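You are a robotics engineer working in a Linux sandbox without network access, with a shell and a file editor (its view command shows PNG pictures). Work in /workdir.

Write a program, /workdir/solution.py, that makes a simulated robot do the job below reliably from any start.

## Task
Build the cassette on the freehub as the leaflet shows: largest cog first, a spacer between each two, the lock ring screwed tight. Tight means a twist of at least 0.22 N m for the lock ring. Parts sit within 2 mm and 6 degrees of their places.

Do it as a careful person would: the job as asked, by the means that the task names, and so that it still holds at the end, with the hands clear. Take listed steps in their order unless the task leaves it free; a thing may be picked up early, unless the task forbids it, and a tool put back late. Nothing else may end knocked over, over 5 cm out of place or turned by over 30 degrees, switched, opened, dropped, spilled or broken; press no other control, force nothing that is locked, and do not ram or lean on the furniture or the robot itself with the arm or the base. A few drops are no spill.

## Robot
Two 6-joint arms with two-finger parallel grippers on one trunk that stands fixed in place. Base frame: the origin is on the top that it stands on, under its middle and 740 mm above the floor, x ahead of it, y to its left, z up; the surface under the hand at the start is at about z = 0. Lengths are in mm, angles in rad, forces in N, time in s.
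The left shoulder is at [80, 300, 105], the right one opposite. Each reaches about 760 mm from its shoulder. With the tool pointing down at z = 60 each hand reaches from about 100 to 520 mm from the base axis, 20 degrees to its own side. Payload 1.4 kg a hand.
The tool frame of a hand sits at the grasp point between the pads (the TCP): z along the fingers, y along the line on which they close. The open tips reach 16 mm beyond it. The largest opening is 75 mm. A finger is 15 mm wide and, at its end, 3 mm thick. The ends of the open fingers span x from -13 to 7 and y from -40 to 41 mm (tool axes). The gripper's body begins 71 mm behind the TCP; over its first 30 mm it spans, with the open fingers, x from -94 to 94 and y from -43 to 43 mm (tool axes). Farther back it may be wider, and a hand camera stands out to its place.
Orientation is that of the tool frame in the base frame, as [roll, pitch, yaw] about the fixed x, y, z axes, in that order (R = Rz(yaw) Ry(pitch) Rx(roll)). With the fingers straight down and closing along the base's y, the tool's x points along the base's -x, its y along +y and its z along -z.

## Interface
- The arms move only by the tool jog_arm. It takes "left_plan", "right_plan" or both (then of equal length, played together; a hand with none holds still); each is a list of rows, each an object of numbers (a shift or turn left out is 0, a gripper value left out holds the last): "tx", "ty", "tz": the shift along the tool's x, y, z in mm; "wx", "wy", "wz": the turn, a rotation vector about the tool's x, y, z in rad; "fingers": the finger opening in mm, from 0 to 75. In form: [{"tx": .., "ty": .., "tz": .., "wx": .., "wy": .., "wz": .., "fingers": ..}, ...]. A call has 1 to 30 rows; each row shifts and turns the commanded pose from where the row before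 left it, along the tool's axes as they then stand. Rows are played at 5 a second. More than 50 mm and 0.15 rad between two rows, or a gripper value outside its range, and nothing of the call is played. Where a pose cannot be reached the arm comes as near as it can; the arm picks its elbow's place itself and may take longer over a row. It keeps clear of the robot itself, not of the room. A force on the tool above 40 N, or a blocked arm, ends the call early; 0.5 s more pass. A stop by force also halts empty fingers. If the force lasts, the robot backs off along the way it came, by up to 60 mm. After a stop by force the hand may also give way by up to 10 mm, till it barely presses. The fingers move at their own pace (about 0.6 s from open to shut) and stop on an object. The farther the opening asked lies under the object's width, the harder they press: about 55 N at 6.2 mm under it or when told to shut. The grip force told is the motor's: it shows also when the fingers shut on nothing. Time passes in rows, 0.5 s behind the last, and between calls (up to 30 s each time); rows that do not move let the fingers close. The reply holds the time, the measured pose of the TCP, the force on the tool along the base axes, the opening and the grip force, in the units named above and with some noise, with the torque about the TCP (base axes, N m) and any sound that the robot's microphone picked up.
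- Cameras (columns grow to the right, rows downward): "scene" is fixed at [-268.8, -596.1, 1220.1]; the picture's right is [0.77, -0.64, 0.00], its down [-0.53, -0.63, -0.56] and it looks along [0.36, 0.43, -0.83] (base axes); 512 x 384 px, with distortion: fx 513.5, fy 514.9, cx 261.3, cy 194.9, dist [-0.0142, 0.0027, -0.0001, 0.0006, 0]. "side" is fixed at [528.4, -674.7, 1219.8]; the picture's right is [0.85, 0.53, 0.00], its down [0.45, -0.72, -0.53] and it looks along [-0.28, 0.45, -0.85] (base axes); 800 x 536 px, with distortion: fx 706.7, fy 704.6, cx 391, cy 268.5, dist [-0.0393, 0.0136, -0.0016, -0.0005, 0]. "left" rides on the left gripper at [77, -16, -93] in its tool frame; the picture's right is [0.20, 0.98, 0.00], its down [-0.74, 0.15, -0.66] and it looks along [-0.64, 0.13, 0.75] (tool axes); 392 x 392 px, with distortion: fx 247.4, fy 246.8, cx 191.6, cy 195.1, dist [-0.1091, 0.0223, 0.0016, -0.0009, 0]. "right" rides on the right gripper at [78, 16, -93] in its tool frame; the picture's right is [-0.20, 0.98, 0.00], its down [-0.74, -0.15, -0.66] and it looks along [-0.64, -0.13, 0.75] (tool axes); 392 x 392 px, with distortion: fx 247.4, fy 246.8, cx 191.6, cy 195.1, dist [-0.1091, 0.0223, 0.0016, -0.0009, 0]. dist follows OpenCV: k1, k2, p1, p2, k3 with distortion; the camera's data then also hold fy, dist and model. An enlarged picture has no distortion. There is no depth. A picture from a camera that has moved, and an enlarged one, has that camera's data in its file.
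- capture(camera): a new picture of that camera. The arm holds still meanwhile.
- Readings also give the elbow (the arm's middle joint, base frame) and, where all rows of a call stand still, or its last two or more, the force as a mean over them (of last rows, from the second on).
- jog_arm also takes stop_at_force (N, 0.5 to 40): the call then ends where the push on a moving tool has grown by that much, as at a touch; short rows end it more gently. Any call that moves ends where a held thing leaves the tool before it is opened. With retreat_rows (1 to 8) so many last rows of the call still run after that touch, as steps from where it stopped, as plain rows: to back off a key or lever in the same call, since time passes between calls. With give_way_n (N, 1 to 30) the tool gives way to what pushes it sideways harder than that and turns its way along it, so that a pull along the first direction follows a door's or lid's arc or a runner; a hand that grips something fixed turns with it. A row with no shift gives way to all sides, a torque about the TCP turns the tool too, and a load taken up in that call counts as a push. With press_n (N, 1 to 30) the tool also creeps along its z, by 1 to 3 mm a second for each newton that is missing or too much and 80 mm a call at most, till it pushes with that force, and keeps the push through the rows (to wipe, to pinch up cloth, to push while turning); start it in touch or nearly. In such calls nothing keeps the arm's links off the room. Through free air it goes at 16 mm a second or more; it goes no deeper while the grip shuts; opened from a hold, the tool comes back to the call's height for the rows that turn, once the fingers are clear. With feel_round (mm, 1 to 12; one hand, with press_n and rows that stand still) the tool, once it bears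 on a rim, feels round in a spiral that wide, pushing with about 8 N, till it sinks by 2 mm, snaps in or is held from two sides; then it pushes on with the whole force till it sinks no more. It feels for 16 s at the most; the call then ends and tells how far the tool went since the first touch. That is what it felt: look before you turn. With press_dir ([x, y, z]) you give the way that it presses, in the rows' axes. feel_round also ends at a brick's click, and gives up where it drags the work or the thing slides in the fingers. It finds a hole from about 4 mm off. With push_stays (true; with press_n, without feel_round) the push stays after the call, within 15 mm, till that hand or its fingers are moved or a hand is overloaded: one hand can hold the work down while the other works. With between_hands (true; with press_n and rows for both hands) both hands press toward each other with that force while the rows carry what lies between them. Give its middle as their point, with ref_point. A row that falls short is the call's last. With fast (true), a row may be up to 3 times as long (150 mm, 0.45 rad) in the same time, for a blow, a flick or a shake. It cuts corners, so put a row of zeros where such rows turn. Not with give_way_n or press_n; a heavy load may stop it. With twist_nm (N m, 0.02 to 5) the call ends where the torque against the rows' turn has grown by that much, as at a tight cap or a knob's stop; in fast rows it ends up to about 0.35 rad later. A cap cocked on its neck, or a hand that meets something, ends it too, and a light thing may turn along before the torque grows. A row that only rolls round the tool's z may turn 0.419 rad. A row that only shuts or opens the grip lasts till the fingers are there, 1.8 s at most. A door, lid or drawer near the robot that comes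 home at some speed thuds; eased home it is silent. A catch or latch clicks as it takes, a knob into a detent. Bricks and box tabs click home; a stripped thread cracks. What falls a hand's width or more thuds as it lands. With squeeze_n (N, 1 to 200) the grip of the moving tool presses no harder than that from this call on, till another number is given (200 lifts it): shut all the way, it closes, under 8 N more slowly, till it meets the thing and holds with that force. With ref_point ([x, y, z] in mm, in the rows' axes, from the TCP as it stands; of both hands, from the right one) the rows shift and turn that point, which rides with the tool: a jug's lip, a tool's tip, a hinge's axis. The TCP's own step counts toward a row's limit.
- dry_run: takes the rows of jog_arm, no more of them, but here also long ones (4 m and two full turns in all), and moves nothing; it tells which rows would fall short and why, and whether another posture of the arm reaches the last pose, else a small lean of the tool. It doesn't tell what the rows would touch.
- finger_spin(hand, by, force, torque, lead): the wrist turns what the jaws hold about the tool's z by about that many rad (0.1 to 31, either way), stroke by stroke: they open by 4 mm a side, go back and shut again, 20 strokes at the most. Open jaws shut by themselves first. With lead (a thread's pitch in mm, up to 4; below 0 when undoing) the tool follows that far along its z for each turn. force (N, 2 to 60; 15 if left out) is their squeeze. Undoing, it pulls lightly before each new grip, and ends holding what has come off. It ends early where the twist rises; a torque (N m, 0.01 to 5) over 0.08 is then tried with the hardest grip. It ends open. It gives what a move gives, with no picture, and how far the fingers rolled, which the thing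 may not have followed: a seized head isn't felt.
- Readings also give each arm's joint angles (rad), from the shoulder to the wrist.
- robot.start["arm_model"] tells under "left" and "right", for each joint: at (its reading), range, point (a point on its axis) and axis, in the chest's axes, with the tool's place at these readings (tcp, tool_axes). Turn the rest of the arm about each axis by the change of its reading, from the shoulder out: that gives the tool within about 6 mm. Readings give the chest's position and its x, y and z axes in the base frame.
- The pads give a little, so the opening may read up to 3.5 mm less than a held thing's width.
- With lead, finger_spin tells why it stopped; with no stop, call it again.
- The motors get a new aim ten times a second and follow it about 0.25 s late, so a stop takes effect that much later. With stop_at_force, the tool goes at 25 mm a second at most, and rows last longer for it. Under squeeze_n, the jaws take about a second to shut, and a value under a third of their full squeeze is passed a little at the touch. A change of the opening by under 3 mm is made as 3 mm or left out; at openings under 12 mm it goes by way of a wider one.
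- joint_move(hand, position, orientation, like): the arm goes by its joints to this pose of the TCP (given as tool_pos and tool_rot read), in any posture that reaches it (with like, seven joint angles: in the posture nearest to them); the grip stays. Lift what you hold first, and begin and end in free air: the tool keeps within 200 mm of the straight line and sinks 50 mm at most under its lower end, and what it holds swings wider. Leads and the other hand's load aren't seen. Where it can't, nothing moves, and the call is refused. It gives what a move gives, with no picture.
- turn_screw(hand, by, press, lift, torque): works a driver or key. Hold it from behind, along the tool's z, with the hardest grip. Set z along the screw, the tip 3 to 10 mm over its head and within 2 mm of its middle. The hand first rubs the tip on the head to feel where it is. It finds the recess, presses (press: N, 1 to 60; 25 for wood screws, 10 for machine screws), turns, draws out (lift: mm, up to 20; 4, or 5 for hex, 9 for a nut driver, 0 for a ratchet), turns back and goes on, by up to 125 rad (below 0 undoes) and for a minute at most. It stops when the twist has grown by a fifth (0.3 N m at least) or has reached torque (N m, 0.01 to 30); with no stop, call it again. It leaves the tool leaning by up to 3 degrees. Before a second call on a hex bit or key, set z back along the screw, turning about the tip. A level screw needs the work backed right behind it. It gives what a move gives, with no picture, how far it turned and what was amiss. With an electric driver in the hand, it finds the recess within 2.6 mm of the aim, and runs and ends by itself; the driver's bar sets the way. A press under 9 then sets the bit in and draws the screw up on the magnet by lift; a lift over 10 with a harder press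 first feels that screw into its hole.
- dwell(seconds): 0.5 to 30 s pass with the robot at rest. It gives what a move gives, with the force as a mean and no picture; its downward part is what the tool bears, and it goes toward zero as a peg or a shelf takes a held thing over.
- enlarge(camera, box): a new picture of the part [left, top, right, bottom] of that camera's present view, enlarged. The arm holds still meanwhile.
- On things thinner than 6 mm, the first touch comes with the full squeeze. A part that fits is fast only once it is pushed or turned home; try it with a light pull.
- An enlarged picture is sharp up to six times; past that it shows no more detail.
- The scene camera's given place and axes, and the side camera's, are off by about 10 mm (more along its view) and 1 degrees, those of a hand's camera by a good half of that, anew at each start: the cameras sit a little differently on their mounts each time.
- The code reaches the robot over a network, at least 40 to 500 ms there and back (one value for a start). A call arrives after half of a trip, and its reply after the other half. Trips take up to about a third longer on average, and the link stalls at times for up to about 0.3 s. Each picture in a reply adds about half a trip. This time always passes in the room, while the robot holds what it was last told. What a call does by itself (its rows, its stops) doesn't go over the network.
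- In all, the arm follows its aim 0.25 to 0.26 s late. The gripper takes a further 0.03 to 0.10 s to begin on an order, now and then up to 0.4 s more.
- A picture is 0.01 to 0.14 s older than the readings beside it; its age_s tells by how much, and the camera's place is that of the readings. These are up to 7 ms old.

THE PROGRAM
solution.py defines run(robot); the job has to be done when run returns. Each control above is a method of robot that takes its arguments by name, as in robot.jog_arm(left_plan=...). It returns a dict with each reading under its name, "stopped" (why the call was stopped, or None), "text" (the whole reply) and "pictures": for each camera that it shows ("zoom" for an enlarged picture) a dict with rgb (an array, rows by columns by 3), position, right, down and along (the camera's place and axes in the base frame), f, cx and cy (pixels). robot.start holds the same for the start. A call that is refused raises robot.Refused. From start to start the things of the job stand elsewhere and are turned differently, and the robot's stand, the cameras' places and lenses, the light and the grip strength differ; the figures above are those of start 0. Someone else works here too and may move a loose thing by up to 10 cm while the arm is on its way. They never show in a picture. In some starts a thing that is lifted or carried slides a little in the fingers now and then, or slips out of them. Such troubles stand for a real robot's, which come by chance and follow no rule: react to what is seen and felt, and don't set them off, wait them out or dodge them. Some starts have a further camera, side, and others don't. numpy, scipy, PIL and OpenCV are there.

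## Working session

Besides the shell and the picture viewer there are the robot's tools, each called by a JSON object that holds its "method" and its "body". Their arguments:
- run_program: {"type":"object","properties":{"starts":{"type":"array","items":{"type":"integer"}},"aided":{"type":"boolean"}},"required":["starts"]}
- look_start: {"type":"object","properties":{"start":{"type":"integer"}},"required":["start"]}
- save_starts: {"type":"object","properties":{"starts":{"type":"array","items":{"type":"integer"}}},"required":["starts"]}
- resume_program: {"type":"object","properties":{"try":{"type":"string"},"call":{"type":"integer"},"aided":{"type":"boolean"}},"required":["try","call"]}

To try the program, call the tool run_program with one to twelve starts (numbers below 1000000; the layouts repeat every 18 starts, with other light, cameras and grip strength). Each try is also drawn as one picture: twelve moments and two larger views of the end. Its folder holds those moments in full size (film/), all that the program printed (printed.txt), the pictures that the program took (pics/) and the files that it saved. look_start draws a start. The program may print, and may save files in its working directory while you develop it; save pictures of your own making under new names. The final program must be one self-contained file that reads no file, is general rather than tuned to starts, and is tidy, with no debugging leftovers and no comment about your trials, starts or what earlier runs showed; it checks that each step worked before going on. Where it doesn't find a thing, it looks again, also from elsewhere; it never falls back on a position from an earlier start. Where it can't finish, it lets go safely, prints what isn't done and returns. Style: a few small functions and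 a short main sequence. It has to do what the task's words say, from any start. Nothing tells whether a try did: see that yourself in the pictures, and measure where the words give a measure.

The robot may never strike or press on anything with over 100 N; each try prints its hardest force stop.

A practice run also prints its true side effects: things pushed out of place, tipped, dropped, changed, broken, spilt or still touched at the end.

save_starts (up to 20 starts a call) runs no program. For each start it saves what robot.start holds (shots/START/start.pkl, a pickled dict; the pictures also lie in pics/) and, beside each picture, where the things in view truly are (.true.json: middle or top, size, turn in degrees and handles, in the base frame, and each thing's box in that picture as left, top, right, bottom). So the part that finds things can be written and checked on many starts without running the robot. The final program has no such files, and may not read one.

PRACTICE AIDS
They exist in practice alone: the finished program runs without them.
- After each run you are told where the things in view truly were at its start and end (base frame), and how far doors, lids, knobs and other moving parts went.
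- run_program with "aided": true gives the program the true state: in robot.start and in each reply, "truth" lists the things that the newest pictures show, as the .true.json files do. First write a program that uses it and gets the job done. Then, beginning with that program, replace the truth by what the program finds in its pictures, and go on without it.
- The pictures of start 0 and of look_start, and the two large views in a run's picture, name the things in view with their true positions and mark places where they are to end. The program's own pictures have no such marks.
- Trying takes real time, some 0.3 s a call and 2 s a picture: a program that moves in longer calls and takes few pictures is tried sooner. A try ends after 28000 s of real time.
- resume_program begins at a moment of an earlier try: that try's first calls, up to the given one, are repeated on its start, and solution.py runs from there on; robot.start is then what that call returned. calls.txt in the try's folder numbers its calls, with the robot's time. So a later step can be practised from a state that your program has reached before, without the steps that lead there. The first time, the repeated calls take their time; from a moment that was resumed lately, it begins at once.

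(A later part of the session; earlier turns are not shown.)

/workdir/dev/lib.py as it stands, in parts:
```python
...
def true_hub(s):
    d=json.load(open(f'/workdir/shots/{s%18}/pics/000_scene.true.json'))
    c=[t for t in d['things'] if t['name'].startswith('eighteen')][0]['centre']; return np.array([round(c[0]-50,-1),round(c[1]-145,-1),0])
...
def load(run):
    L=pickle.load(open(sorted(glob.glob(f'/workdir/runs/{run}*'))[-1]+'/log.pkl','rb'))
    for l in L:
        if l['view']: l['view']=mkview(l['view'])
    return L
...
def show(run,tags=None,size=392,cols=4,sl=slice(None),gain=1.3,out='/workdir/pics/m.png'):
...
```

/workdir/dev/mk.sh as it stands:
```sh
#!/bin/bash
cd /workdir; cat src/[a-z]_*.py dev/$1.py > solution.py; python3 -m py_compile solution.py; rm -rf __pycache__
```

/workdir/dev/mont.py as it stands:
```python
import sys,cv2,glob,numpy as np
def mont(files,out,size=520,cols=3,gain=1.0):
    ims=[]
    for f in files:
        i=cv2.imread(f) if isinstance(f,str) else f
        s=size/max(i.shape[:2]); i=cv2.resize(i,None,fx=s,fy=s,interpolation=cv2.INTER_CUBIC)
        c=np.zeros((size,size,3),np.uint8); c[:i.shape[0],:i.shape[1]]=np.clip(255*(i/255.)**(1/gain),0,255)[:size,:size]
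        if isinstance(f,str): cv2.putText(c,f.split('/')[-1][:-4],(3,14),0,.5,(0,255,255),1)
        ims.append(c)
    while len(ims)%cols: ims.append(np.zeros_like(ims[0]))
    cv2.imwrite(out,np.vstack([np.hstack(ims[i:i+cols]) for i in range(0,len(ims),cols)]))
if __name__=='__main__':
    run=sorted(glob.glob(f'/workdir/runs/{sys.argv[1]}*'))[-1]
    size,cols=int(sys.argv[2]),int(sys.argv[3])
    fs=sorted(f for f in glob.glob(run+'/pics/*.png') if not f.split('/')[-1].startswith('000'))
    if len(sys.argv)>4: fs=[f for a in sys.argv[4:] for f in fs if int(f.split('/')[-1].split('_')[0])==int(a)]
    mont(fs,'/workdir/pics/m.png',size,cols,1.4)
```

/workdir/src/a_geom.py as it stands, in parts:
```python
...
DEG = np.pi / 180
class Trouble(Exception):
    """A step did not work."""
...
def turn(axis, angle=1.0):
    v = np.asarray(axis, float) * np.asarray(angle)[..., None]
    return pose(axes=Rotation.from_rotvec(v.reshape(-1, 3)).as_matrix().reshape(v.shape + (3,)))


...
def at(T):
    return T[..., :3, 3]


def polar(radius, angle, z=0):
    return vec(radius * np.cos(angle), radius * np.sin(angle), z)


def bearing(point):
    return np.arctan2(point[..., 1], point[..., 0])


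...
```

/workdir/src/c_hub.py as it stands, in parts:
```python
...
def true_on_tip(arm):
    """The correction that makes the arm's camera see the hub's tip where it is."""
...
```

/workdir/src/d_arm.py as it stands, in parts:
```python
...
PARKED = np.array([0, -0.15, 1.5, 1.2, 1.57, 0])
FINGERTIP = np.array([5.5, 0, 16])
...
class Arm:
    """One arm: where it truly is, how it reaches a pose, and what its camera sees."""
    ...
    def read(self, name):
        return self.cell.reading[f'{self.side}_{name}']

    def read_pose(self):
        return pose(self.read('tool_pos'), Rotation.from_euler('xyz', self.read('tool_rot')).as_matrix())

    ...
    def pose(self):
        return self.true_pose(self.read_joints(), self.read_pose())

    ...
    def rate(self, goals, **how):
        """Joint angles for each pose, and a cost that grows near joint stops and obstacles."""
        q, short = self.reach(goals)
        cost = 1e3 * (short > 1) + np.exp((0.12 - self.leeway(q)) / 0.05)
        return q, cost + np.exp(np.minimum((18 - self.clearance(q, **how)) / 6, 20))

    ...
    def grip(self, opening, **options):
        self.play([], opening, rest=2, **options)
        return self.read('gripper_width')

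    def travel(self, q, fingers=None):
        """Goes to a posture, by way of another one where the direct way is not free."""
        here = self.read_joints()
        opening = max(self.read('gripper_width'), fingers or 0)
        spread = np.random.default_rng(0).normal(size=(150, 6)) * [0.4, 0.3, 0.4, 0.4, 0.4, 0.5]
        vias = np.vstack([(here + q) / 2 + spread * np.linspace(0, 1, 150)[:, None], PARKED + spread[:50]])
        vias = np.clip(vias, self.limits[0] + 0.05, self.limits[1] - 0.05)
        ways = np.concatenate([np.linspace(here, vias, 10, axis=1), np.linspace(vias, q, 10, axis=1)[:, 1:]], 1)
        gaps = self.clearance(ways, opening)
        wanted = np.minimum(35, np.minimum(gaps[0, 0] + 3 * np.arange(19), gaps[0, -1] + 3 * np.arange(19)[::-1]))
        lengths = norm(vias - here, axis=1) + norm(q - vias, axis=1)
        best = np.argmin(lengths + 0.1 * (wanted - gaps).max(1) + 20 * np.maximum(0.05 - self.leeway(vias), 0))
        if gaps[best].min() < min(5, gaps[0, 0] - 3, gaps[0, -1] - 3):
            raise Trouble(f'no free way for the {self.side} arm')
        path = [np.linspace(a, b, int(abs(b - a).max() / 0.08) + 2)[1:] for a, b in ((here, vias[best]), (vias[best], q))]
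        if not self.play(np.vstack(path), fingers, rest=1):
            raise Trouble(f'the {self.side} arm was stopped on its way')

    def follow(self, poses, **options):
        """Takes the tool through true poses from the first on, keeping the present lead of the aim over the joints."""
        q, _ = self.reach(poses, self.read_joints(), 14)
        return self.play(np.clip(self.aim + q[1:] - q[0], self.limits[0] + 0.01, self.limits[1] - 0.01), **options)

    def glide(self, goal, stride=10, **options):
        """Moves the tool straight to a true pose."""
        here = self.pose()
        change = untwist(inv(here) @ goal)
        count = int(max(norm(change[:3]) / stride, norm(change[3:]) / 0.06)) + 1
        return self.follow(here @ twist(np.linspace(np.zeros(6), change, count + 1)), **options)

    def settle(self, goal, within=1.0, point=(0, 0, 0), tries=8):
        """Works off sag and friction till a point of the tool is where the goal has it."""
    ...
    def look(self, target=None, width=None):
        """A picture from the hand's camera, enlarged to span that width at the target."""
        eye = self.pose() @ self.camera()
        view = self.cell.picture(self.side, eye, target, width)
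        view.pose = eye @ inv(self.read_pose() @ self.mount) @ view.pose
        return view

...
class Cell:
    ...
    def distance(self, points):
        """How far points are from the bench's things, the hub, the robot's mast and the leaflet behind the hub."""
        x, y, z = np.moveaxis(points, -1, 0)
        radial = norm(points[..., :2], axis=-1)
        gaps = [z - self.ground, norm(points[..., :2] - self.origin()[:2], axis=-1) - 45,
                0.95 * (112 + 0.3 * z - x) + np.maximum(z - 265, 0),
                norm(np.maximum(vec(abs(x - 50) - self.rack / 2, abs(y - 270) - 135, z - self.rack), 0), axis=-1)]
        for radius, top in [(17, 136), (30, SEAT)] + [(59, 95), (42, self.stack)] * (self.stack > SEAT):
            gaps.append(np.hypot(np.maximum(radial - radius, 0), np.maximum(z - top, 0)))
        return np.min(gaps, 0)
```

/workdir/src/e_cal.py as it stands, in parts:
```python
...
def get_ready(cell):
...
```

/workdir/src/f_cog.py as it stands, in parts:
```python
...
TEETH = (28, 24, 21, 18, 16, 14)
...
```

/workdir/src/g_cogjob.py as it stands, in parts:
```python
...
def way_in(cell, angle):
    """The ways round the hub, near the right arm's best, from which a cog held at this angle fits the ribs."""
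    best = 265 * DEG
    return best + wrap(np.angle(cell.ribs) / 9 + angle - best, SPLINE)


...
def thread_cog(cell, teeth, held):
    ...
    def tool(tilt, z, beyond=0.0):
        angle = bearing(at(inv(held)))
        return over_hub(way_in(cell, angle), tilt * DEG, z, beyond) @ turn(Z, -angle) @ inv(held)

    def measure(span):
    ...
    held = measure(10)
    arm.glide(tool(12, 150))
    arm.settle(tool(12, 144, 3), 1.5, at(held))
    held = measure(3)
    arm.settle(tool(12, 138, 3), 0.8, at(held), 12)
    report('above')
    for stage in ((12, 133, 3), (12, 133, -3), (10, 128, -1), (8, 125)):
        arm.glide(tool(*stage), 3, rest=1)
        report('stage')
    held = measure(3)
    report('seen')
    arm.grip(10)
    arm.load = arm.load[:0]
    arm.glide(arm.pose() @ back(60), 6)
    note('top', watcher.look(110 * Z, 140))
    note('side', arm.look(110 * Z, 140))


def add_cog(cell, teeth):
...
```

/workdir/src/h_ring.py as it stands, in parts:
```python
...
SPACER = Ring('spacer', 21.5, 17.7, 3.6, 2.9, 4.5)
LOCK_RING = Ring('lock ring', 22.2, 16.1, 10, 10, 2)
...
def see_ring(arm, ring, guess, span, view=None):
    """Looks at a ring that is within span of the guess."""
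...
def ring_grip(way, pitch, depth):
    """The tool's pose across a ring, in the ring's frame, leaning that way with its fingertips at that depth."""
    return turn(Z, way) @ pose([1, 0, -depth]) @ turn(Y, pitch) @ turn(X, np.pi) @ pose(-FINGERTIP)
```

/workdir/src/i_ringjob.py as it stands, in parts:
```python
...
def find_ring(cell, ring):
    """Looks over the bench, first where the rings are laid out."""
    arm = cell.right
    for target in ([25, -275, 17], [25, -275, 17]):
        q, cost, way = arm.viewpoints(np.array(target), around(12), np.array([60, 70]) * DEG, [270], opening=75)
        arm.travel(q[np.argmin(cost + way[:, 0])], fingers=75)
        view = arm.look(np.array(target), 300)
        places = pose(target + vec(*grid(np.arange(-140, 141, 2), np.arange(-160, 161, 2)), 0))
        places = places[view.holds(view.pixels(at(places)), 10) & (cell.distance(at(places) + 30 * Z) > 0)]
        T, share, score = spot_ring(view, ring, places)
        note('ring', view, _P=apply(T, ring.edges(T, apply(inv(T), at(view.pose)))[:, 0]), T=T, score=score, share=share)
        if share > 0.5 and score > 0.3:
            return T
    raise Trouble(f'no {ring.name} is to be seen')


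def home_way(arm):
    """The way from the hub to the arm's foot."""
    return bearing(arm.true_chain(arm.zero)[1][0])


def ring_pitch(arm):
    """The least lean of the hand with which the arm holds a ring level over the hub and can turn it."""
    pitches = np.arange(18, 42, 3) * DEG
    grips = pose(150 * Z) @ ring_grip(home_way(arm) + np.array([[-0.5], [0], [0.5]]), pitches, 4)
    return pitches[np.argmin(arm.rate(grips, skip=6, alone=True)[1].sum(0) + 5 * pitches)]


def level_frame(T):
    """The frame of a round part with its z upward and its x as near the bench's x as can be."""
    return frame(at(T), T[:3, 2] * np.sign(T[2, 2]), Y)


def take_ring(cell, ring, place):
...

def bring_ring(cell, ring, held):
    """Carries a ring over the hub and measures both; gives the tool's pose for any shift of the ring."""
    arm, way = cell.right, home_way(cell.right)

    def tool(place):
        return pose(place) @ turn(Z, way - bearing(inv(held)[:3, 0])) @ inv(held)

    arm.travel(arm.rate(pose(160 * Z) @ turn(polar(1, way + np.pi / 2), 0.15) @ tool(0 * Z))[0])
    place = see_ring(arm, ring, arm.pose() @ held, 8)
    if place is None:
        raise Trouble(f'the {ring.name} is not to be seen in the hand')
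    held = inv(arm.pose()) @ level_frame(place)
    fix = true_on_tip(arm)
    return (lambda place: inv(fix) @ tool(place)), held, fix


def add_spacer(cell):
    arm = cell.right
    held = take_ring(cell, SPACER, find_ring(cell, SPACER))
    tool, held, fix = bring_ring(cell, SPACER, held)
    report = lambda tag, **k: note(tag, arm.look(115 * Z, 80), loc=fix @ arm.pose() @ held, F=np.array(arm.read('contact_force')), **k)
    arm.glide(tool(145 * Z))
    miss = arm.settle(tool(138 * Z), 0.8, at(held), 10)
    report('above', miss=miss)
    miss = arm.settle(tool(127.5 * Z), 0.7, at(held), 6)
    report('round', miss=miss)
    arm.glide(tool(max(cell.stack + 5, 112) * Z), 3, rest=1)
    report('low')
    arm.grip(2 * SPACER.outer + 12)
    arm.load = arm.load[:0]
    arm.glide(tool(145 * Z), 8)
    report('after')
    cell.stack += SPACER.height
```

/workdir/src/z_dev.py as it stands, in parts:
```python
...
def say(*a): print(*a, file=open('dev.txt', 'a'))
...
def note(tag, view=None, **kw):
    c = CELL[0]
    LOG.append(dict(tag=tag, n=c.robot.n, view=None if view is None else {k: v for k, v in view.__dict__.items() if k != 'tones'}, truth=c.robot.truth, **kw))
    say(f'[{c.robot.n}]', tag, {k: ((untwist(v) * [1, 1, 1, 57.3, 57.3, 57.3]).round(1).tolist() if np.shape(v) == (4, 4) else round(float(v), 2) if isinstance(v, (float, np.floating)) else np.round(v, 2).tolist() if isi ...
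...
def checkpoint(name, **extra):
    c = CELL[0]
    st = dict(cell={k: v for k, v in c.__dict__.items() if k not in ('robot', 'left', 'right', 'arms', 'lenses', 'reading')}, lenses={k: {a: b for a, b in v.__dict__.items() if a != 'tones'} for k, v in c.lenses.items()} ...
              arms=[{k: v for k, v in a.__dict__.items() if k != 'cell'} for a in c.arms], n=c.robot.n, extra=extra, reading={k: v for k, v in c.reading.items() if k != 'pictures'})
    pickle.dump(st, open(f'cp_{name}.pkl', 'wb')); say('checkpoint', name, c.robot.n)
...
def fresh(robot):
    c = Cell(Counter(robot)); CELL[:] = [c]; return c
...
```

{"method": "resume_program", "body": {"try": "019_start15", "call": 604}}

```text
start 15: the program ran to its end; ended at 1262 s after 118 calls; force stops 0; side effects: cs lockring is still touched; picture: runs/020_start15/film.png
truly, at the start (base frame, mm): twenty-eight tooth cog middle [340.0, 293.0, 65.0], turned 90.0 degrees; cog spacer middle [273.0, -210.0, 14.0], turned -94.0 degrees; twenty-four tooth cog middle [340.0, 193.0, 57.0], turned 90.0 degrees; cog spacer middle [270.0, -275.0, 17.0], turned -90.0 degrees; twenty-one tooth cog middle [340.0, 393.0, 50.0], turned 90.0 degrees; cog spacer middle [270.0, -350.0, 17.0], turned -90.0 degrees; eighteen tooth cog middle [339.0, 145.0, 44.0], turned 0.0 degrees; cog spacer middle [360.0, -201.0, 17.0], turned -87.0 degrees; sixteen tooth cog middle [339.0, 245.0, 40.0], turned 0.0 degrees; cog spacer middle [357.0, -275.0, 17.0], turned -89.0 degrees; fourteen tooth cog middle [338.0, 345.0, 36.0], turned 0.0 degrees; lock ring middle [366.0, -341.0, 18.0], turned -92.0 degrees; leaflet middle [557.0, 37.0, 133.0], turned -85.0 degrees; enamel mug middle [630.0, -580.0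, 40.0], turned -76.0 degrees; small enamel tin middle [630.0, 580.0, 36.0], turned -110.0 degrees
truly, at the end (base frame, mm): twenty-eight tooth cog middle [290.0, 0.0, 93.0], turned -172.0 degrees; cog spacer middle [290.0, 0.0, 118.0], turned -132.0 degrees; twenty-four tooth cog middle [290.0, 0.0, 99.0], turned -168.0 degrees; twenty-one tooth cog middle [289.0, -1.0, 104.0], turned -171.0 degrees; cog spacer middle [290.0, 0.0, 96.0], turned 54.0 degrees; eighteen tooth cog middle [290.0, -1.0, 110.0], turned -171.0 degrees; cog spacer middle [290.0, 0.0, 101.0], turned 36.0 degrees; sixteen tooth cog middle [290.0, 0.0, 115.0], turned -173.0 degrees; cog spacer middle [290.0, 0.0, 112.0], turned 43.0 degrees; fourteen tooth cog middle [290.0, 0.0, 121.0], turned -168.0 degrees; lock ring middle [290.0, 0.0, 127.0], turned -163.0 degrees; leaflet middle [557.0, 37.0, 133.0], turned -85.0 degrees
[721] STOP jog_arm stopped in row 17 (right hand): the torque grew by the amount asked; the commanded pose is now the measured one
```

```bash
cd /workdir; cut -c1-190 runs/020_start15/dev.txt; cd dev; python3 -c "
from lib import *
show('020',None,300,4,slice(-8,None))"
```

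```text
backed [ -1.  -9. -11.   7.  -5.  -3.] [-4. 19.  3. 17. 14.  1.]
travel [ 21. -11.  11.  10.  22.  22.] [-6. 19.  1. 16. 11.  1.]
[607] now {'loc': [-0.6, -2.3, 138.7, -0.9, 0.1, -0.1], 'aim': [0.57, -8.03, 131.4], 'F': [0.9, 1.9, -0.1], 'M': [0.03, 0.01, 0.06], 'w': 43.4}
[618] above {'loc': [-0.4, -1.1, 142.1, 0.2, -0.0, -0.0], 'aim': [0.89, 0.55, 142.19], 'F': [-1.9, -0.7, -1.0], 'M': [-0.01, 0.04, 0.01], 'w': 43.4, 'miss': 1.72}
[620] down {'loc': [2.5, 2.5, 133.4, 0.7, -0.6, -0.0], 'aim': [1.3, 1.65, 129.05], 'F': [0.4, 1.1, 4.2], 'M': [-0.02, 0.01, -0.01], 'w': 43.4}
[622] first {'loc': [3.6, 0.9, 132.9, 0.8, -1.0, -54.0], 'aim': [1.45, 1.73, 128.95], 'F': [-0.2, -0.5, -0.7], 'M': [-0.39, 0.0, 0.07], 'w': 43.4, 'ok': True}
[624] open {'loc': [3.1, 1.5, 132.9, 1.0, -0.8, -54.5], 'aim': [1.45, 1.73, 128.95], 'F': [-1.0, -0.7, -0.3], 'M': [0.01, -0.05, 0.01], 'w': 60.5}
[0.35 0.39 0.43 0.46 0.49 0.51 0.53 0.55 0.56 0.56 0.56 0.56 0.55 0.53 0.51 0.49 0.46 0.43 0.39 0.35]
[629] regrip {'loc': [1.9, 0.9, 128.4, 0.0, -0.3, 0.2], 'aim': [0.04, 1.19, 127.22], 'F': [-1.5, -0.1, -0.2], 'M': [0.0, -0.13, -0.01], 'w': 43.4, 'miss': 0.82}
[631] cw {'loc': [1.6, 0.4, 128.2, -0.0, -0.2, -108.1], 'aim': [-0.42, 0.67, 126.85], 'F': [-0.8, -0.5, -1.3], 'M': [-0.51, 0.03, 0.06], 'w': 43.4, 'ok': True}
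[634] regrip {'loc': [2.6, -0.3, 127.5, 0.2, -0.2, 0.3], 'aim': [0.04, 1.19, 127.22], 'F': [-1.1, 0.1, 0.0], 'M': [-0.04, -0.08, -0.03], 'w': 43.7, 'miss': 1.08}
[635] cw {'loc': [1.0, 0.2, 127.6, -0.3, -0.2, -108.2], 'aim': [-0.42, 0.67, 126.85], 'F': [-0.2, -0.9, 0.4], 'M': [-0.46, 0.04, 0.06], 'w': 43.7, 'ok': True}
[639] regrip {'loc': [1.4, 0.5, 128.2, 0.1, -0.3, 0.2], 'aim': [0.1, 2.94, 126.96], 'F': [-0.6, -0.6, -1.1], 'M': [0.03, -0.06, 0.01], 'w': 43.4, 'miss': 1.36}
[640] cw {'loc': [0.5, 0.3, 128.1, -0.1, -0.4, -108.9], 'aim': [-0.15, 3.03, 126.76], 'F': [-0.5, -1.1, -0.8], 'M': [-0.47, -0.05, 0.04], 'w': 43.4, 'ok': True}
[643] regrip {'loc': [2.2, 2.1, 127.9, 0.3, -0.7, 0.2], 'aim': [0.1, 2.94, 126.96], 'F': [-2.0, -1.8, -0.3], 'M': [-0.01, -0.12, -0.02], 'w': 43.4, 'miss': 1.26}
[645] cw {'loc': [2.7, 0.7, 127.8, 0.3, -0.7, -109.0], 'aim': [-0.15, 3.03, 126.76], 'F': [-0.1, -2.5, 0.0], 'M': [-0.13, -0.13, 0.09], 'w': 43.4, 'ok': True}
[652] regrip {'loc': [1.5, 0.7, 125.9, 0.1, -0.1, 0.2], 'aim': [-3.6, -0.72, 129.82], 'F': [1.0, 1.9, -0.8], 'M': [-0.09, -0.05, -0.02], 'w': 43.7, 'miss': 2.45}
[653] cw {'loc': [1.0, 0.3, 125.0, 0.8, -0.4, -108.8], 'aim': [-3.34, -0.84, 129.46], 'F': [-1.1, -2.2, 0.1], 'M': [-0.15, -0.15, 0.07], 'w': 43.7, 'ok': True}
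[657] regrip {'loc': [2.3, 0.8, 128.4, 0.3, -0.3, 0.5], 'aim': [0.11, 2.45, 127.38], 'F': [-2.4, -2.2, 0.7], 'M': [0.04, -0.21, -0.04], 'w': 43.4, 'miss': 0.57}
[658] cw {'loc': [1.9, 0.1, 128.0, 0.1, -0.3, -108.0], 'aim': [-0.4, 2.06, 126.96], 'F': [-0.3, 0.5, 1.0], 'M': [-0.58, -0.02, 0.08], 'w': 43.4, 'ok': True}
[661] regrip {'loc': [2.0, 1.2, 127.8, 0.3, -0.3, 0.5], 'aim': [0.11, 2.45, 127.38], 'F': [-0.5, -0.8, 0.3], 'M': [0.0, -0.14, 0.01], 'w': 43.4, 'miss': 1.1}
[663] cw {'loc': [2.1, 0.4, 127.6, -0.2, 0.0, -108.4], 'aim': [-0.4, 2.06, 126.96], 'F': [-0.7, -1.0, -1.1], 'M': [-0.26, 0.03, 0.05], 'w': 43.4, 'ok': True}
[666] regrip {'loc': [2.2, 0.8, 127.1, 0.3, -0.1, 0.3], 'aim': [0.11, 2.45, 127.38], 'F': [-1.5, -0.5, 0.1], 'M': [0.07, -0.14, -0.06], 'w': 43.4, 'miss': 1.27}
[667] cw {'loc': [1.0, 1.0, 126.9, -0.4, 0.1, -108.3], 'aim': [-0.4, 2.06, 126.96], 'F': [-0.6, -1.7, -0.1], 'M': [-0.34, -0.03, 0.06], 'w': 43.4, 'ok': True}
[670] regrip {'loc': [2.1, 1.1, 128.5, 0.5, -0.2, 0.3], 'aim': [0.11, 2.45, 127.38], 'F': [-2.6, -1.9, -1.0], 'M': [0.1, -0.22, -0.07], 'w': 43.4, 'miss': 0.76}
[671] cw {'loc': [2.1, 0.1, 128.2, -0.1, 0.0, -108.1], 'aim': [-0.4, 2.06, 126.96], 'F': [-0.6, -1.5, -1.9], 'M': [-0.41, 0.01, 0.06], 'w': 43.4, 'ok': True}
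[674] regrip {'loc': [2.5, 0.3, 129.1, 0.3, -0.3, 0.3], 'aim': [0.11, 2.45, 127.38], 'F': [-2.1, -0.9, -0.3], 'M': [0.02, -0.17, -0.02], 'w': 43.4, 'miss': 1.15}
[676] cw {'loc': [1.3, 0.1, 128.2, -0.3, -0.1, -108.4], 'aim': [-0.4, 2.06, 126.96], 'F': [-0.9, -1.1, -0.3], 'M': [-0.4, -0.04, 0.04], 'w': 43.4, 'ok': True}
[680] regrip {'loc': [1.2, 1.2, 128.9, 0.2, -0.1, 0.3], 'aim': [-1.44, 1.83, 126.02], 'F': [-1.7, -1.1, -1.4], 'M': [0.05, -0.06, -0.05], 'w': 43.4, 'miss': 1.32}
[681] cw {'loc': [1.6, -0.0, 128.3, 0.7, -0.5, -108.2], 'aim': [-1.51, 1.85, 125.88], 'F': [-0.9, -0.3, 0.0], 'M': [-0.75, -0.04, 0.07], 'w': 43.4, 'ok': True}
[684] regrip {'loc': [2.4, 0.5, 128.9, 0.1, -0.5, 0.2], 'aim': [-1.44, 1.83, 126.02], 'F': [-0.8, -0.9, 0.4], 'M': [0.16, -0.35, -0.02], 'w': 43.4, 'miss': 1.28}
[685] cw {'loc': [1.5, 0.0, 128.5, 0.7, -0.6, -108.2], 'aim': [-1.51, 1.85, 125.88], 'F': [-0.7, 0.5, 0.9], 'M': [-0.68, 0.05, 0.07], 'w': 43.4, 'ok': True}
[689] regrip {'loc': [2.2, 0.3, 127.5, -0.0, -0.5, 0.4], 'aim': [-1.17, 3.38, 127.01], 'F': [-4.0, -3.0, 0.1], 'M': [0.24, -0.43, -0.05], 'w': 43.4, 'miss': 0.78}
[691] cw {'loc': [0.7, 0.2, 127.3, -0.2, -0.3, -108.5], 'aim': [-1.37, 3.48, 126.84], 'F': [-1.2, -1.6, 0.2], 'M': [-0.35, -0.06, 0.06], 'w': 43.4, 'ok': True}
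[694] regrip {'loc': [2.3, 0.7, 127.9, 0.3, -0.6, 0.4], 'aim': [-1.17, 3.38, 127.01], 'F': [-1.2, 0.0, 0.8], 'M': [-0.03, -0.06, 0.0], 'w': 43.4, 'miss': 0.82}
[695] cw {'loc': [1.9, 0.1, 127.4, 0.3, -0.7, -108.7], 'aim': [-1.37, 3.48, 126.84], 'F': [-1.2, -1.8, -3.5], 'M': [-0.04, -0.14, 0.08], 'w': 43.4, 'ok': True}
[698] regrip {'loc': [1.7, 1.6, 127.8, 0.1, -0.4, 0.4], 'aim': [-1.17, 3.38, 127.01], 'F': [-0.8, -1.8, -0.5], 'M': [0.08, -0.26, 0.0], 'w': 43.4, 'miss': 0.97}
[699] cw {'loc': [2.4, 0.6, 127.6, 0.3, -0.6, -108.3], 'aim': [-1.37, 3.48, 126.84], 'F': [-0.3, -0.5, -2.8], 'M': [-0.34, -0.09, 0.09], 'w': 43.4, 'ok': True}
[702] regrip {'loc': [2.1, 0.9, 128.1, 0.4, -0.7, 0.5], 'aim': [-1.17, 3.38, 127.01], 'F': [-0.5, -0.1, 0.2], 'M': [0.14, -0.34, -0.02], 'w': 43.4, 'miss': 1.0}
[704] cw {'loc': [2.2, 0.1, 127.4, 0.4, -0.6, -108.1], 'aim': [-1.37, 3.48, 126.84], 'F': [0.1, 0.6, -0.9], 'M': [-0.61, -0.03, 0.02], 'w': 43.4, 'ok': True}
[707] regrip {'loc': [1.8, 1.8, 127.3, 0.1, -0.8, 0.4], 'aim': [-1.17, 3.38, 127.01], 'F': [-3.1, -2.3, 0.0], 'M': [0.1, -0.29, -0.03], 'w': 43.4, 'miss': 0.94}
[708] cw {'loc': [2.3, 0.3, 127.2, 0.4, -0.7, -108.2], 'aim': [-1.37, 3.48, 126.84], 'F': [0.7, 0.4, -1.8], 'M': [-0.6, 0.0, 0.02], 'w': 43.4, 'ok': True}
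[711] regrip {'loc': [1.9, 1.2, 128.3, 0.1, -0.4, 0.6], 'aim': [-1.17, 3.38, 127.01], 'F': [-1.5, 0.0, -0.6], 'M': [0.02, -0.05, 0.0], 'w': 43.4, 'miss': 0.37}
[712] cw {'loc': [2.1, 0.2, 127.7, 0.2, -0.5, -108.6], 'aim': [-1.37, 3.48, 126.84], 'F': [-1.7, -2.9, -1.6], 'M': [-0.09, -0.13, 0.08], 'w': 43.4, 'ok': True}
[715] regrip {'loc': [2.1, 1.6, 127.1, 0.3, -0.5, 0.2], 'aim': [-1.17, 3.38, 127.01], 'F': [-1.5, -0.9, 0.3], 'M': [0.02, -0.05, 0.01], 'w': 43.4, 'miss': 1.45}
[717] cw {'loc': [2.6, 0.1, 127.1, 0.5, -0.6, -108.3], 'aim': [-1.37, 3.48, 126.84], 'F': [-0.3, -0.9, -0.9], 'M': [-0.63, 0.0, 0.06], 'w': 43.4, 'ok': True}
[720] regrip {'loc': [2.1, 0.8, 128.3, 0.3, -0.6, 0.5], 'aim': [-1.17, 3.38, 127.01], 'F': [-1.5, -2.1, -0.4], 'M': [0.12, -0.39, -0.04], 'w': 43.4, 'miss': 1.37}
[722] cw {'loc': [2.2, -0.0, 128.4, 0.3, -0.6, -89.6], 'aim': [2.72, 0.27, 128.3], 'F': [-0.4, 0.2, 0.4], 'M': [-0.17, -0.03, -0.07], 'w': 43.4, 'ok': False}
checkpoint tight 722
```

View /workdir/pics/m.png

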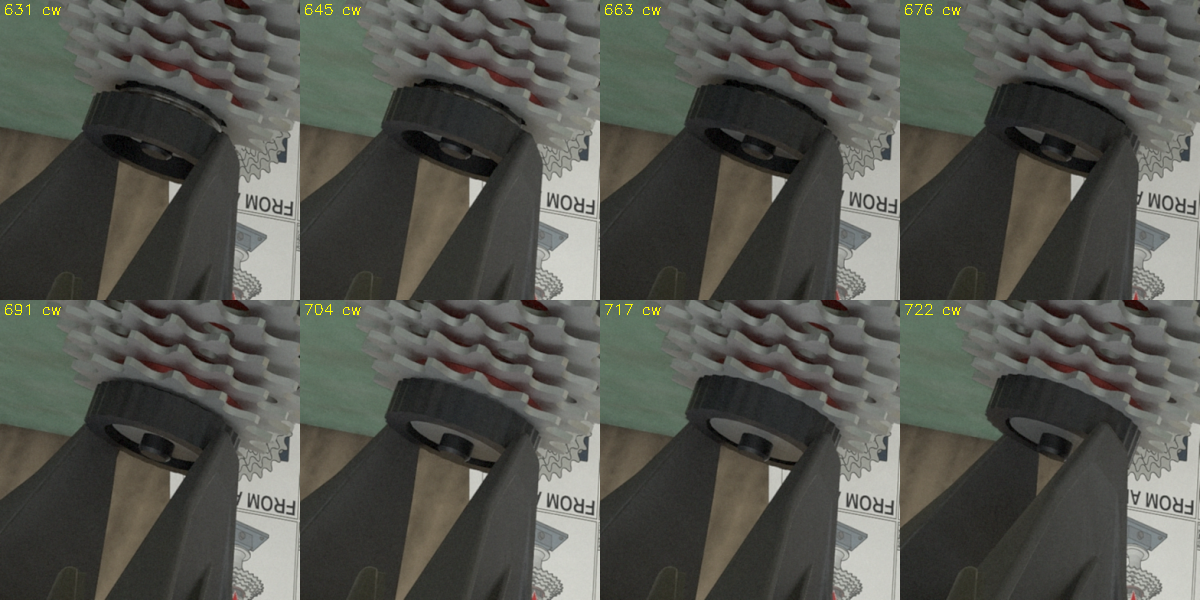

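```bash
cd /workdir
cd dev; python3 - <<'E'
from lib import *
for s in range(18):
    d=json.load(open(f'/workdir/shots/{s}/pics/000_scene.true.json')); h=true_hub(s)
    out=[]
    for t in d['things']:
        if t['name'].startswith(('leaf','enamel','small')): out.append((t['name'][:4],(np.array(t['centre'])-h).round().tolist(),np.round(t['size']).tolist() if t['name'][0]=='l' else '',round(t.get('turn',t.get('yaw',0)))))
    print(s,h[:2],out)
print([t for t in d['things'] if t['name'].startswith('leaf')])
E
grep -E "above|round|low|after|tip" ../runs/017_start15/dev.txt | grep -v stage | cut -c1-150 | head -48
```

```text
0 [240. -50.] [('leaf', [268.0, 5.0, 133.0], [420.0, 193.0, 265.0], -92), ('smal', [340.0, 580.0, 36.0], '', -110), ('enam', [340.0, -580.0, 40.0], '', -76)]
1 [290.  50.] [('leaf', [269.0, -37.0, 133.0], [420.0, 193.0, 265.0], -96), ('enam', [340.0, -580.0, 40.0], '', -76), ('smal', [340.0, 580.0, 36.0], '', -110)]
2 [290. 100.] [('leaf', [261.0, -17.0, 133.0], [420.0, 193.0, 265.0], -101), ('enam', [340.0, -580.0, 40.0], '', -76)]
3 [290. 100.] [('leaf', [269.0, -18.0, 133.0], [420.0, 193.0, 265.0], -74), ('enam', [340.0, -580.0, 40.0], '', -76)]
4 [290.   0.] [('leaf', [245.0, -74.0, 133.0], [420.0, 193.0, 265.0], -91), ('enam', [340.0, -580.0, 40.0], '', -76), ('smal', [340.0, 580.0, 36.0], '', -110)]
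5 [290.   0.] [('leaf', [217.0, -79.0, 133.0], [420.0, 193.0, 265.0], -87), ('enam', [340.0, -580.0, 40.0], '', -76), ('smal', [340.0, 580.0, 36.0], '', -110)]
6 [290.  50.] [('leaf', [294.0, 62.0, 133.0], [420.0, 193.0, 265.0], -93), ('enam', [340.0, -580.0, 40.0], '', -76), ('smal', [340.0, 580.0, 36.0], '', -110)]
7 [290.   0.] [('leaf', [236.0, 94.0, 133.0], [420.0, 193.0, 265.0], -92), ('enam', [340.0, -580.0, 40.0], '', -76), ('smal', [340.0, 580.0, 36.0], '', -110)]
8 [290. -50.] [('leaf', [266.0, -6.0, 133.0], [420.0, 193.0, 265.0], -96), ('smal', [340.0, 580.0, 36.0], '', -110), ('enam', [340.0, -580.0, 40.0], '', -76)]
9 [290.  50.] [('enam', [340.0, -580.0, 40.0], '', -76), ('leaf', [301.0, -62.0, 133.0], [420.0, 193.0, 265.0], -88), ('smal', [340.0, 580.0, 36.0], '', -110)]
10 [290.  50.] [('leaf', [295.0, 3.0, 133.0], [420.0, 193.0, 265.0], -92), ('enam', [340.0, -580.0, 40.0], '', -76), ('smal', [340.0, 580.0, 36.0], '', -110)]
11 [290.   0.] [('leaf', [250.0, 11.0, 133.0], [420.0, 193.0, 265.0], -82), ('enam', [340.0, -580.0, 40.0], '', -76), ('smal', [340.0, 580.0, 36.0], '', -110)]
12 [290.  50.] [('leaf', [237.0, 14.0, 133.0], [420.0, 193.0, 265.0], -96), ('enam', [340.0, -580.0, 40.0], '', -76), ('smal', [340.0, 580.0, 36.0], '', -110)]
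13 [240.  50.] [('enam', [340.0, -580.0, 40.0], '', -76), ('leaf', [301.0, -61.0, 133.0], [420.0, 193.0, 265.0], -91), ('smal', [340.0, 580.0, 36.0], '', -110)]
14 [290. 150.] [('enam', [340.0, -580.0, 40.0], '', -76), ('leaf', [262.0, -122.0, 133.0], [420.0, 193.0, 265.0], -90)]
15 [290.   0.] [('leaf', [267.0, 37.0, 133.0], [420.0, 193.0, 265.0], -85), ('enam', [340.0, -580.0, 40.0], '', -76), ('smal', [340.0, 580.0, 36.0], '', -110)]
16 [290.  50.] [('leaf', [273.0, -88.0, 133.0], [420.0, 193.0, 265.0], -78), ('enam', [340.0, -580.0, 40.0], '', -76), ('smal', [340.0, 580.0, 36.0], '', -110)]
17 [290. 100.] [('leaf', [292.0, 86.0, 133.0], [420.0, 193.0, 265.0], -78), ('enam', [340.0, -580.0, 40.0], '', -76)]
[{'name': 'leaflet', 'centre': [582.0, 186.0, 133.0], 'size': [420.0, 193.0, 265.0], 'yaw': -78.0, 'tilt': 0, 'foot_top_z': [0.0, 265.0], 'box': [111, 97, 270, 252]}]
[135] tip {'T': [0.8, 3.0, 69.9, -0.0, 0.0, -0.0], 'share': 0.47}
[144] above {'loc': [0.2, 0.6, 138.0, 0.0, -0.1, 1.1], 'F': [1.9, 1.0, 0.0], 'miss': 0.64}
[147] round {'loc': [-0.1, 0.3, 127.7, 0.3, -0.1, 1.2], 'F': [0.6, 0.7, 0.6], 'miss': 0.32}
[149] low {'loc': [-0.2, 0.2, 114.6, 0.1, -0.1, 1.0], 'F': [1.3, 1.5, 1.1]}
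[152] after {'loc': [0.5, 0.0, 144.2, 0.6, -0.4, 0.8], 'F': [-1.1, -0.8, -1.6]}
[183] tip {'T': [0.2, -0.2, 69.4, 0.0, -0.0, -0.0], 'share': 0.67}
[200] above {'loc': [-2.8, -0.3, 137.6, -0.1, -12.1, 0.1], 'way': 260.46}
[231] tip {'T': [1.2, 2.5, 70.2, -0.0, 0.0, 0.0], 'share': 0.5}
[242] above {'loc': [-0.3, -0.2, 137.8, 0.1, 0.3, 0.6], 'F': [-0.7, -1.4, -2.0], 'miss': 0.41}
[247] round {'loc': [-0.3, -0.2, 127.7, 0.0, -0.1, 0.7], 'F': [-2.2, -3.6, -1.3], 'miss': 0.49}
[249] low {'loc': [-0.9, -0.4, 121.5, 0.4, -0.2, 0.7], 'F': [0.9, 0.3, 7.5]}
[252] after {'loc': [0.9, 1.1, 140.2, -0.1, 0.0, 0.7], 'F': [-1.2, -2.3, -1.8]}
[283] tip {'T': [0.3, -0.4, 68.7, 0.0, 0.0, -0.0], 'share': 0.64}
[295] above {'loc': [-2.7, 0.4, 138.3, -0.0, -11.9, -0.1], 'way': 259.91}
[326] tip {'T': [0.2, 2.0, 70.5, -0.0, 0.0, 0.0], 'share': 0.5}
[334] above {'loc': [0.0, -0.3, 138.2, -0.2, -0.0, 0.3], 'F': [-1.7, -1.8, -1.4], 'miss': 0.37}
[340] round {'loc': [0.3, -0.2, 127.8, 0.2, -0.3, 0.1], 'F': [1.9, 2.3, 0.8], 'miss': 0.49}
[342] low {'loc': [0.8, -0.7, 121.3, 1.2, -0.8, -0.0], 'F': [-0.6, 1.3, 3.5]}
[345] after {'loc': [-0.9, -1.2, 140.3, -0.0, 0.3, 0.2], 'F': [-1.4, -3.0, -2.6]}
[375] tip {'T': [0.6, -0.1, 69.1, 0.0, -0.0, -0.0], 'share': 0.75}
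[387] above {'loc': [-3.3, 0.3, 138.2, 0.2, -11.8, 0.1], 'way': 265.1}
[414] tip {'T': [0.9, 2.8, 69.9, -0.0, 0.0, -0.0], 'share': 0.58}
[417] above {'loc': [-0.1, -0.3, 137.6, -0.6, 0.1, 1.5], 'F': [-1.4, -3.7, -0.9], 'miss': 0.5}
[424] round {'loc': [-0.0, 0.5, 130.2, 0.3, -0.2, 1.1], 'F': [0.6, 1.0, 1.4], 'miss': 1.1}
[426] low {'loc': [0.7, 0.5, 120.6, 0.2, -0.3, 1.0], 'F': [1.2, 1.0, 0.5]}
[429] after {'loc': [0.6, -0.4, 144.0, 0.5, -0.3, 1.2], 'F': [-2.0, -2.6, -1.7]}
[454] tip {'T': [0.5, -0.3, 69.3, 0.0, 0.0, 0.0], 'share': 0.73}
[460] above {'loc': [-3.0, -0.2, 137.8, -0.1, -12.2, -0.3], 'way': 261.27}
[491] tip {'T': [0.4, 2.3, 70.7, -0.0, -0.0, -0.0], 'share': 0.47}
[495] above {'loc': [-0.1, -0.4, 137.5, -0.4, 0.0, -0.3], 'F': [-0.3, 0.0, 1.5], 'miss': 0.65}
[502] round {'loc': [-0.0, 0.7, 128.7, 0.3, -0.2, -0.2], 'F': [1.7, 1.3, 0.3], 'miss': 1.27}
[504] low {'loc': [0.6, -0.3, 126.3, 0.3, -0.3, -0.3], 'F': [-0.5, 1.1, -0.3]}
[507] after {'loc': [-0.8, -2.1, 143.7, 0.1, -0.2, -0.3], 'F': [-0.4, -0.4, -1.6]}
[538] tip {'T': [0.5, -0.3, 69.6, 0.0, 0.0, -0.0], 'share': 0.73}
[554] above {'loc': [-3.0, 0.4, 138.1, -0.3, -11.8, 0.1], 'way': 264.07}
```

View /workdir/start0/pics/000_side.png

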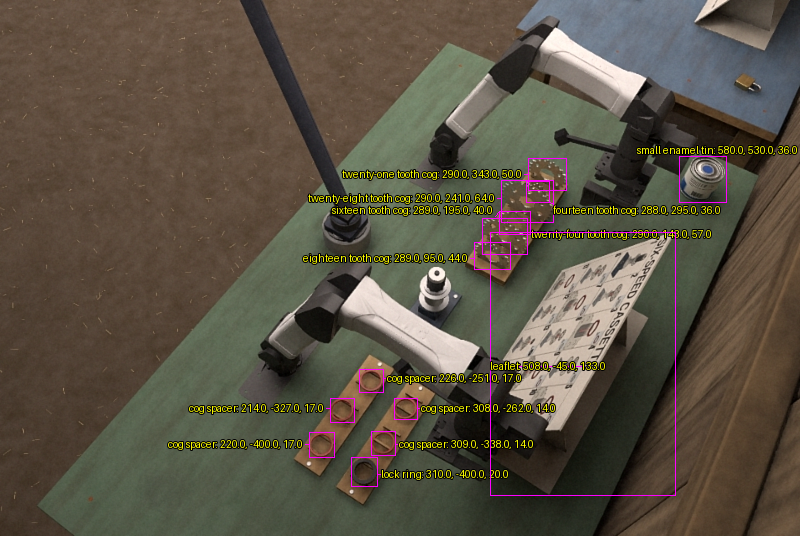

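```bash
cd /workdir; python3 - <<'E'
p='src/d_arm.py'; s=open(p).read()
s=s.replace("0.95 * (112 + 0.3 * z - x) + np.maximum(z - 265, 0),","0.95 * (112 + 0.3 * z - x) + np.maximum(z - 265, 0) + np.maximum(abs(y) - 290, 0),")
s=s.replace('''            raise Trouble(f'the {self.side} arm was stopped on its way')
''','''            raise Trouble(f'the {self.side} arm was stopped on its way')
        note('lead', side=self.side, d=at(self.sent) - at(self.read_pose())) if norm(at(self.sent) - at(self.read_pose())) > 8 else 0
''')
open(p,'w').write(s)
p='src/i_ringjob.py'; s=open(p).read()
s=s.replace("for target in ([25, -275, 17], [25, -275, 17]):","for target in ([25, -235, 17], [25, -330, 17], [25, -130, 17], [-80, -275, 17], [25, -420, 17], [110, -275, 17]):")
s=s.replace("np.array([60, 70]) * DEG, [270], opening=75)","np.array([60, 70]) * DEG, [240, 280], opening=75)").replace("view = arm.look(np.array(target), 300)","view = arm.look(np.array(target), 240)")
s=s.replace("np.arange(-140, 141, 2), np.arange(-160, 161, 2)","np.arange(-120, 121, 2), np.arange(-120, 121, 2)")
i=s.index('def bring_ring'); s=s[:i]+'''def bring_ring(cell, ring, held):
    """Carries a ring to just over the hub's tip; gives the tool's pose for any place of the ring."""
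    arm, way = cell.right, home_way(cell.right)

    def tool(place, fix=np.eye(4)):
        return inv(fix) @ pose(place) @ turn(Z, way - bearing(inv(held)[:3, 0])) @ inv(held)

    def measure(span):
        place = see_ring(arm, ring, arm.pose() @ held, span)
        if place is None:
            raise Trouble(f'the {ring.name} is not to be seen in the hand')
        return inv(arm.pose()) @ level_frame(place)

    arm.travel(arm.rate(pose(polar(-22, way, 160)) @ turn(polar(1, way + np.pi / 2), 0.15) @ tool(0 * Z))[0])
    held = measure(8)
    fix = true_on_tip(arm)
    arm.glide(tool(152 * Z, fix))
    held = measure(4)
    miss = arm.settle(tool((136 + ring.height / 2) * Z, fix), 0.8, at(held), 10)
    note('above', loc=fix @ arm.pose() @ held, miss=miss)
    return (lambda place: tool(place, fix)), held, fix


def stir(arm, tool, top, bottom, radius):
    """Lowers the tool in small circles."""
    t = np.linspace(0, 1, 20)
    arm.follow(tool(polar(radius * np.sin(np.pi * t), 6 * np.pi * t, top + (bottom - top) * t)), rest=1)


def add_spacer(cell):
    arm = cell.right
    held = take_ring(cell, SPACER, find_ring(cell, SPACER))
    tool, held, fix = bring_ring(cell, SPACER, held)
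    report = lambda tag, **k: note(tag, loc=fix @ arm.pose() @ held, F=np.array(arm.read('contact_force')), **k)
    low = max(cell.stack + 3, 113)
    arm.glide(tool(127 * Z), 3)
    report('round')
    stir(arm, tool, 127, low, 2)
    report('low', low=low)
    if at(fix @ arm.pose() @ held)[2] > low + 3.5:
        stir(arm, tool, low, low - 2, 4)
        report('low2')
    arm.grip(2 * SPACER.outer + 12)
    arm.load = arm.load[:0]
    arm.glide(pose(polar(-22, home_way(arm), 0)) @ tool(127 * Z) if 0 else tool(150 * Z), 8)
    note('after', arm.look(115 * Z, 90), _fix=fix, stack=cell.stack)
    cell.stack += SPACER.height


def add_lock_ring(cell):
    arm = cell.right
    held = take_ring(cell, LOCK_RING, find_ring(cell, LOCK_RING))
    tool, held, fix = bring_ring(cell, LOCK_RING, held)
    report = lambda tag, **k: note(tag, loc=fix @ arm.pose() @ held, F=np.array(arm.read('contact_force')), M=np.array(arm.read('wrist_torque')), w=arm.read('gripper_width'), **k)
    stir(arm, tool, 141, 127, 1.5)
    report('down')
    sweep = 50 * DEG
    arm.follow(turn(Z, np.linspace(0, -sweep, 12)) @ tool(127 * Z), rest=1, twist_nm=0.4)
    report('first')
    arm.grip(60)
    arm.load = arm.load[:0]
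    grips = inv(fix) @ pose(128 * Z) @ ring_grip(home_way(arm) + np.linspace(sweep, -sweep, 18), ring_pitch(arm) + 4 * DEG, 2)
    held = inv(grips[0]) @ inv(fix) @ pose(128 * Z)
    arm.settle(grips[-1], 2, FINGERTIP)
    for k in range(30):
        arm.follow(grips[::-1])
        arm.settle(grips[0], 2, FINGERTIP, 4)
        arm.grip(0)
        free = arm.follow(grips, rest=1, twist_nm=0.4)
        if k % 4 == 0 or not free:
            report('cw', k=k, free=free)
        if not free:
            break
        arm.grip(60)
    checkpoint('tight', held=held, fix=fix)
    arm.grip(60)
    arm.glide(pose(30 * Z) @ arm.pose())
    note('done', arm.look(125 * Z, 90))
'''
open(p,'w').write(s)
p='src/g_cogjob.py'; s=open(p).read()
s=s.replace("""    note('top', watcher.look(110 * Z, 140))
    note('side', arm.look(110 * Z, 140))
""","""    angle = bearing(at(inv(held)))
    note('side', arm.look(110 * Z, 140), teeth=teeth, _seat=turn(Z, way_in(cell, angle) - angle) @ pose((cell.stack + 1) * Z))
""").replace("        report('stage')\n","")
open(p,'w').write(s)
E
cat > dev/xa.py <<'E'
def experiment(robot):
    c=fresh(robot); L,R=c.arms
    get_ready(c); c.ground=32; say('ribs',np.angle(c.ribs)/9/DEG%40); checkpoint('ready')
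    for n in TEETH:
        add_cog(c,n); L.travel(PARKED); checkpoint(f'cog{n}')
        if n>14: add_spacer(c); R.travel(PARKED); checkpoint(f'spacer{n}')
    c.rack=0; add_lock_ring(c); R.travel(PARKED); print('DONE')
E
dev/mk.sh xa
```

```text
(no output)
```

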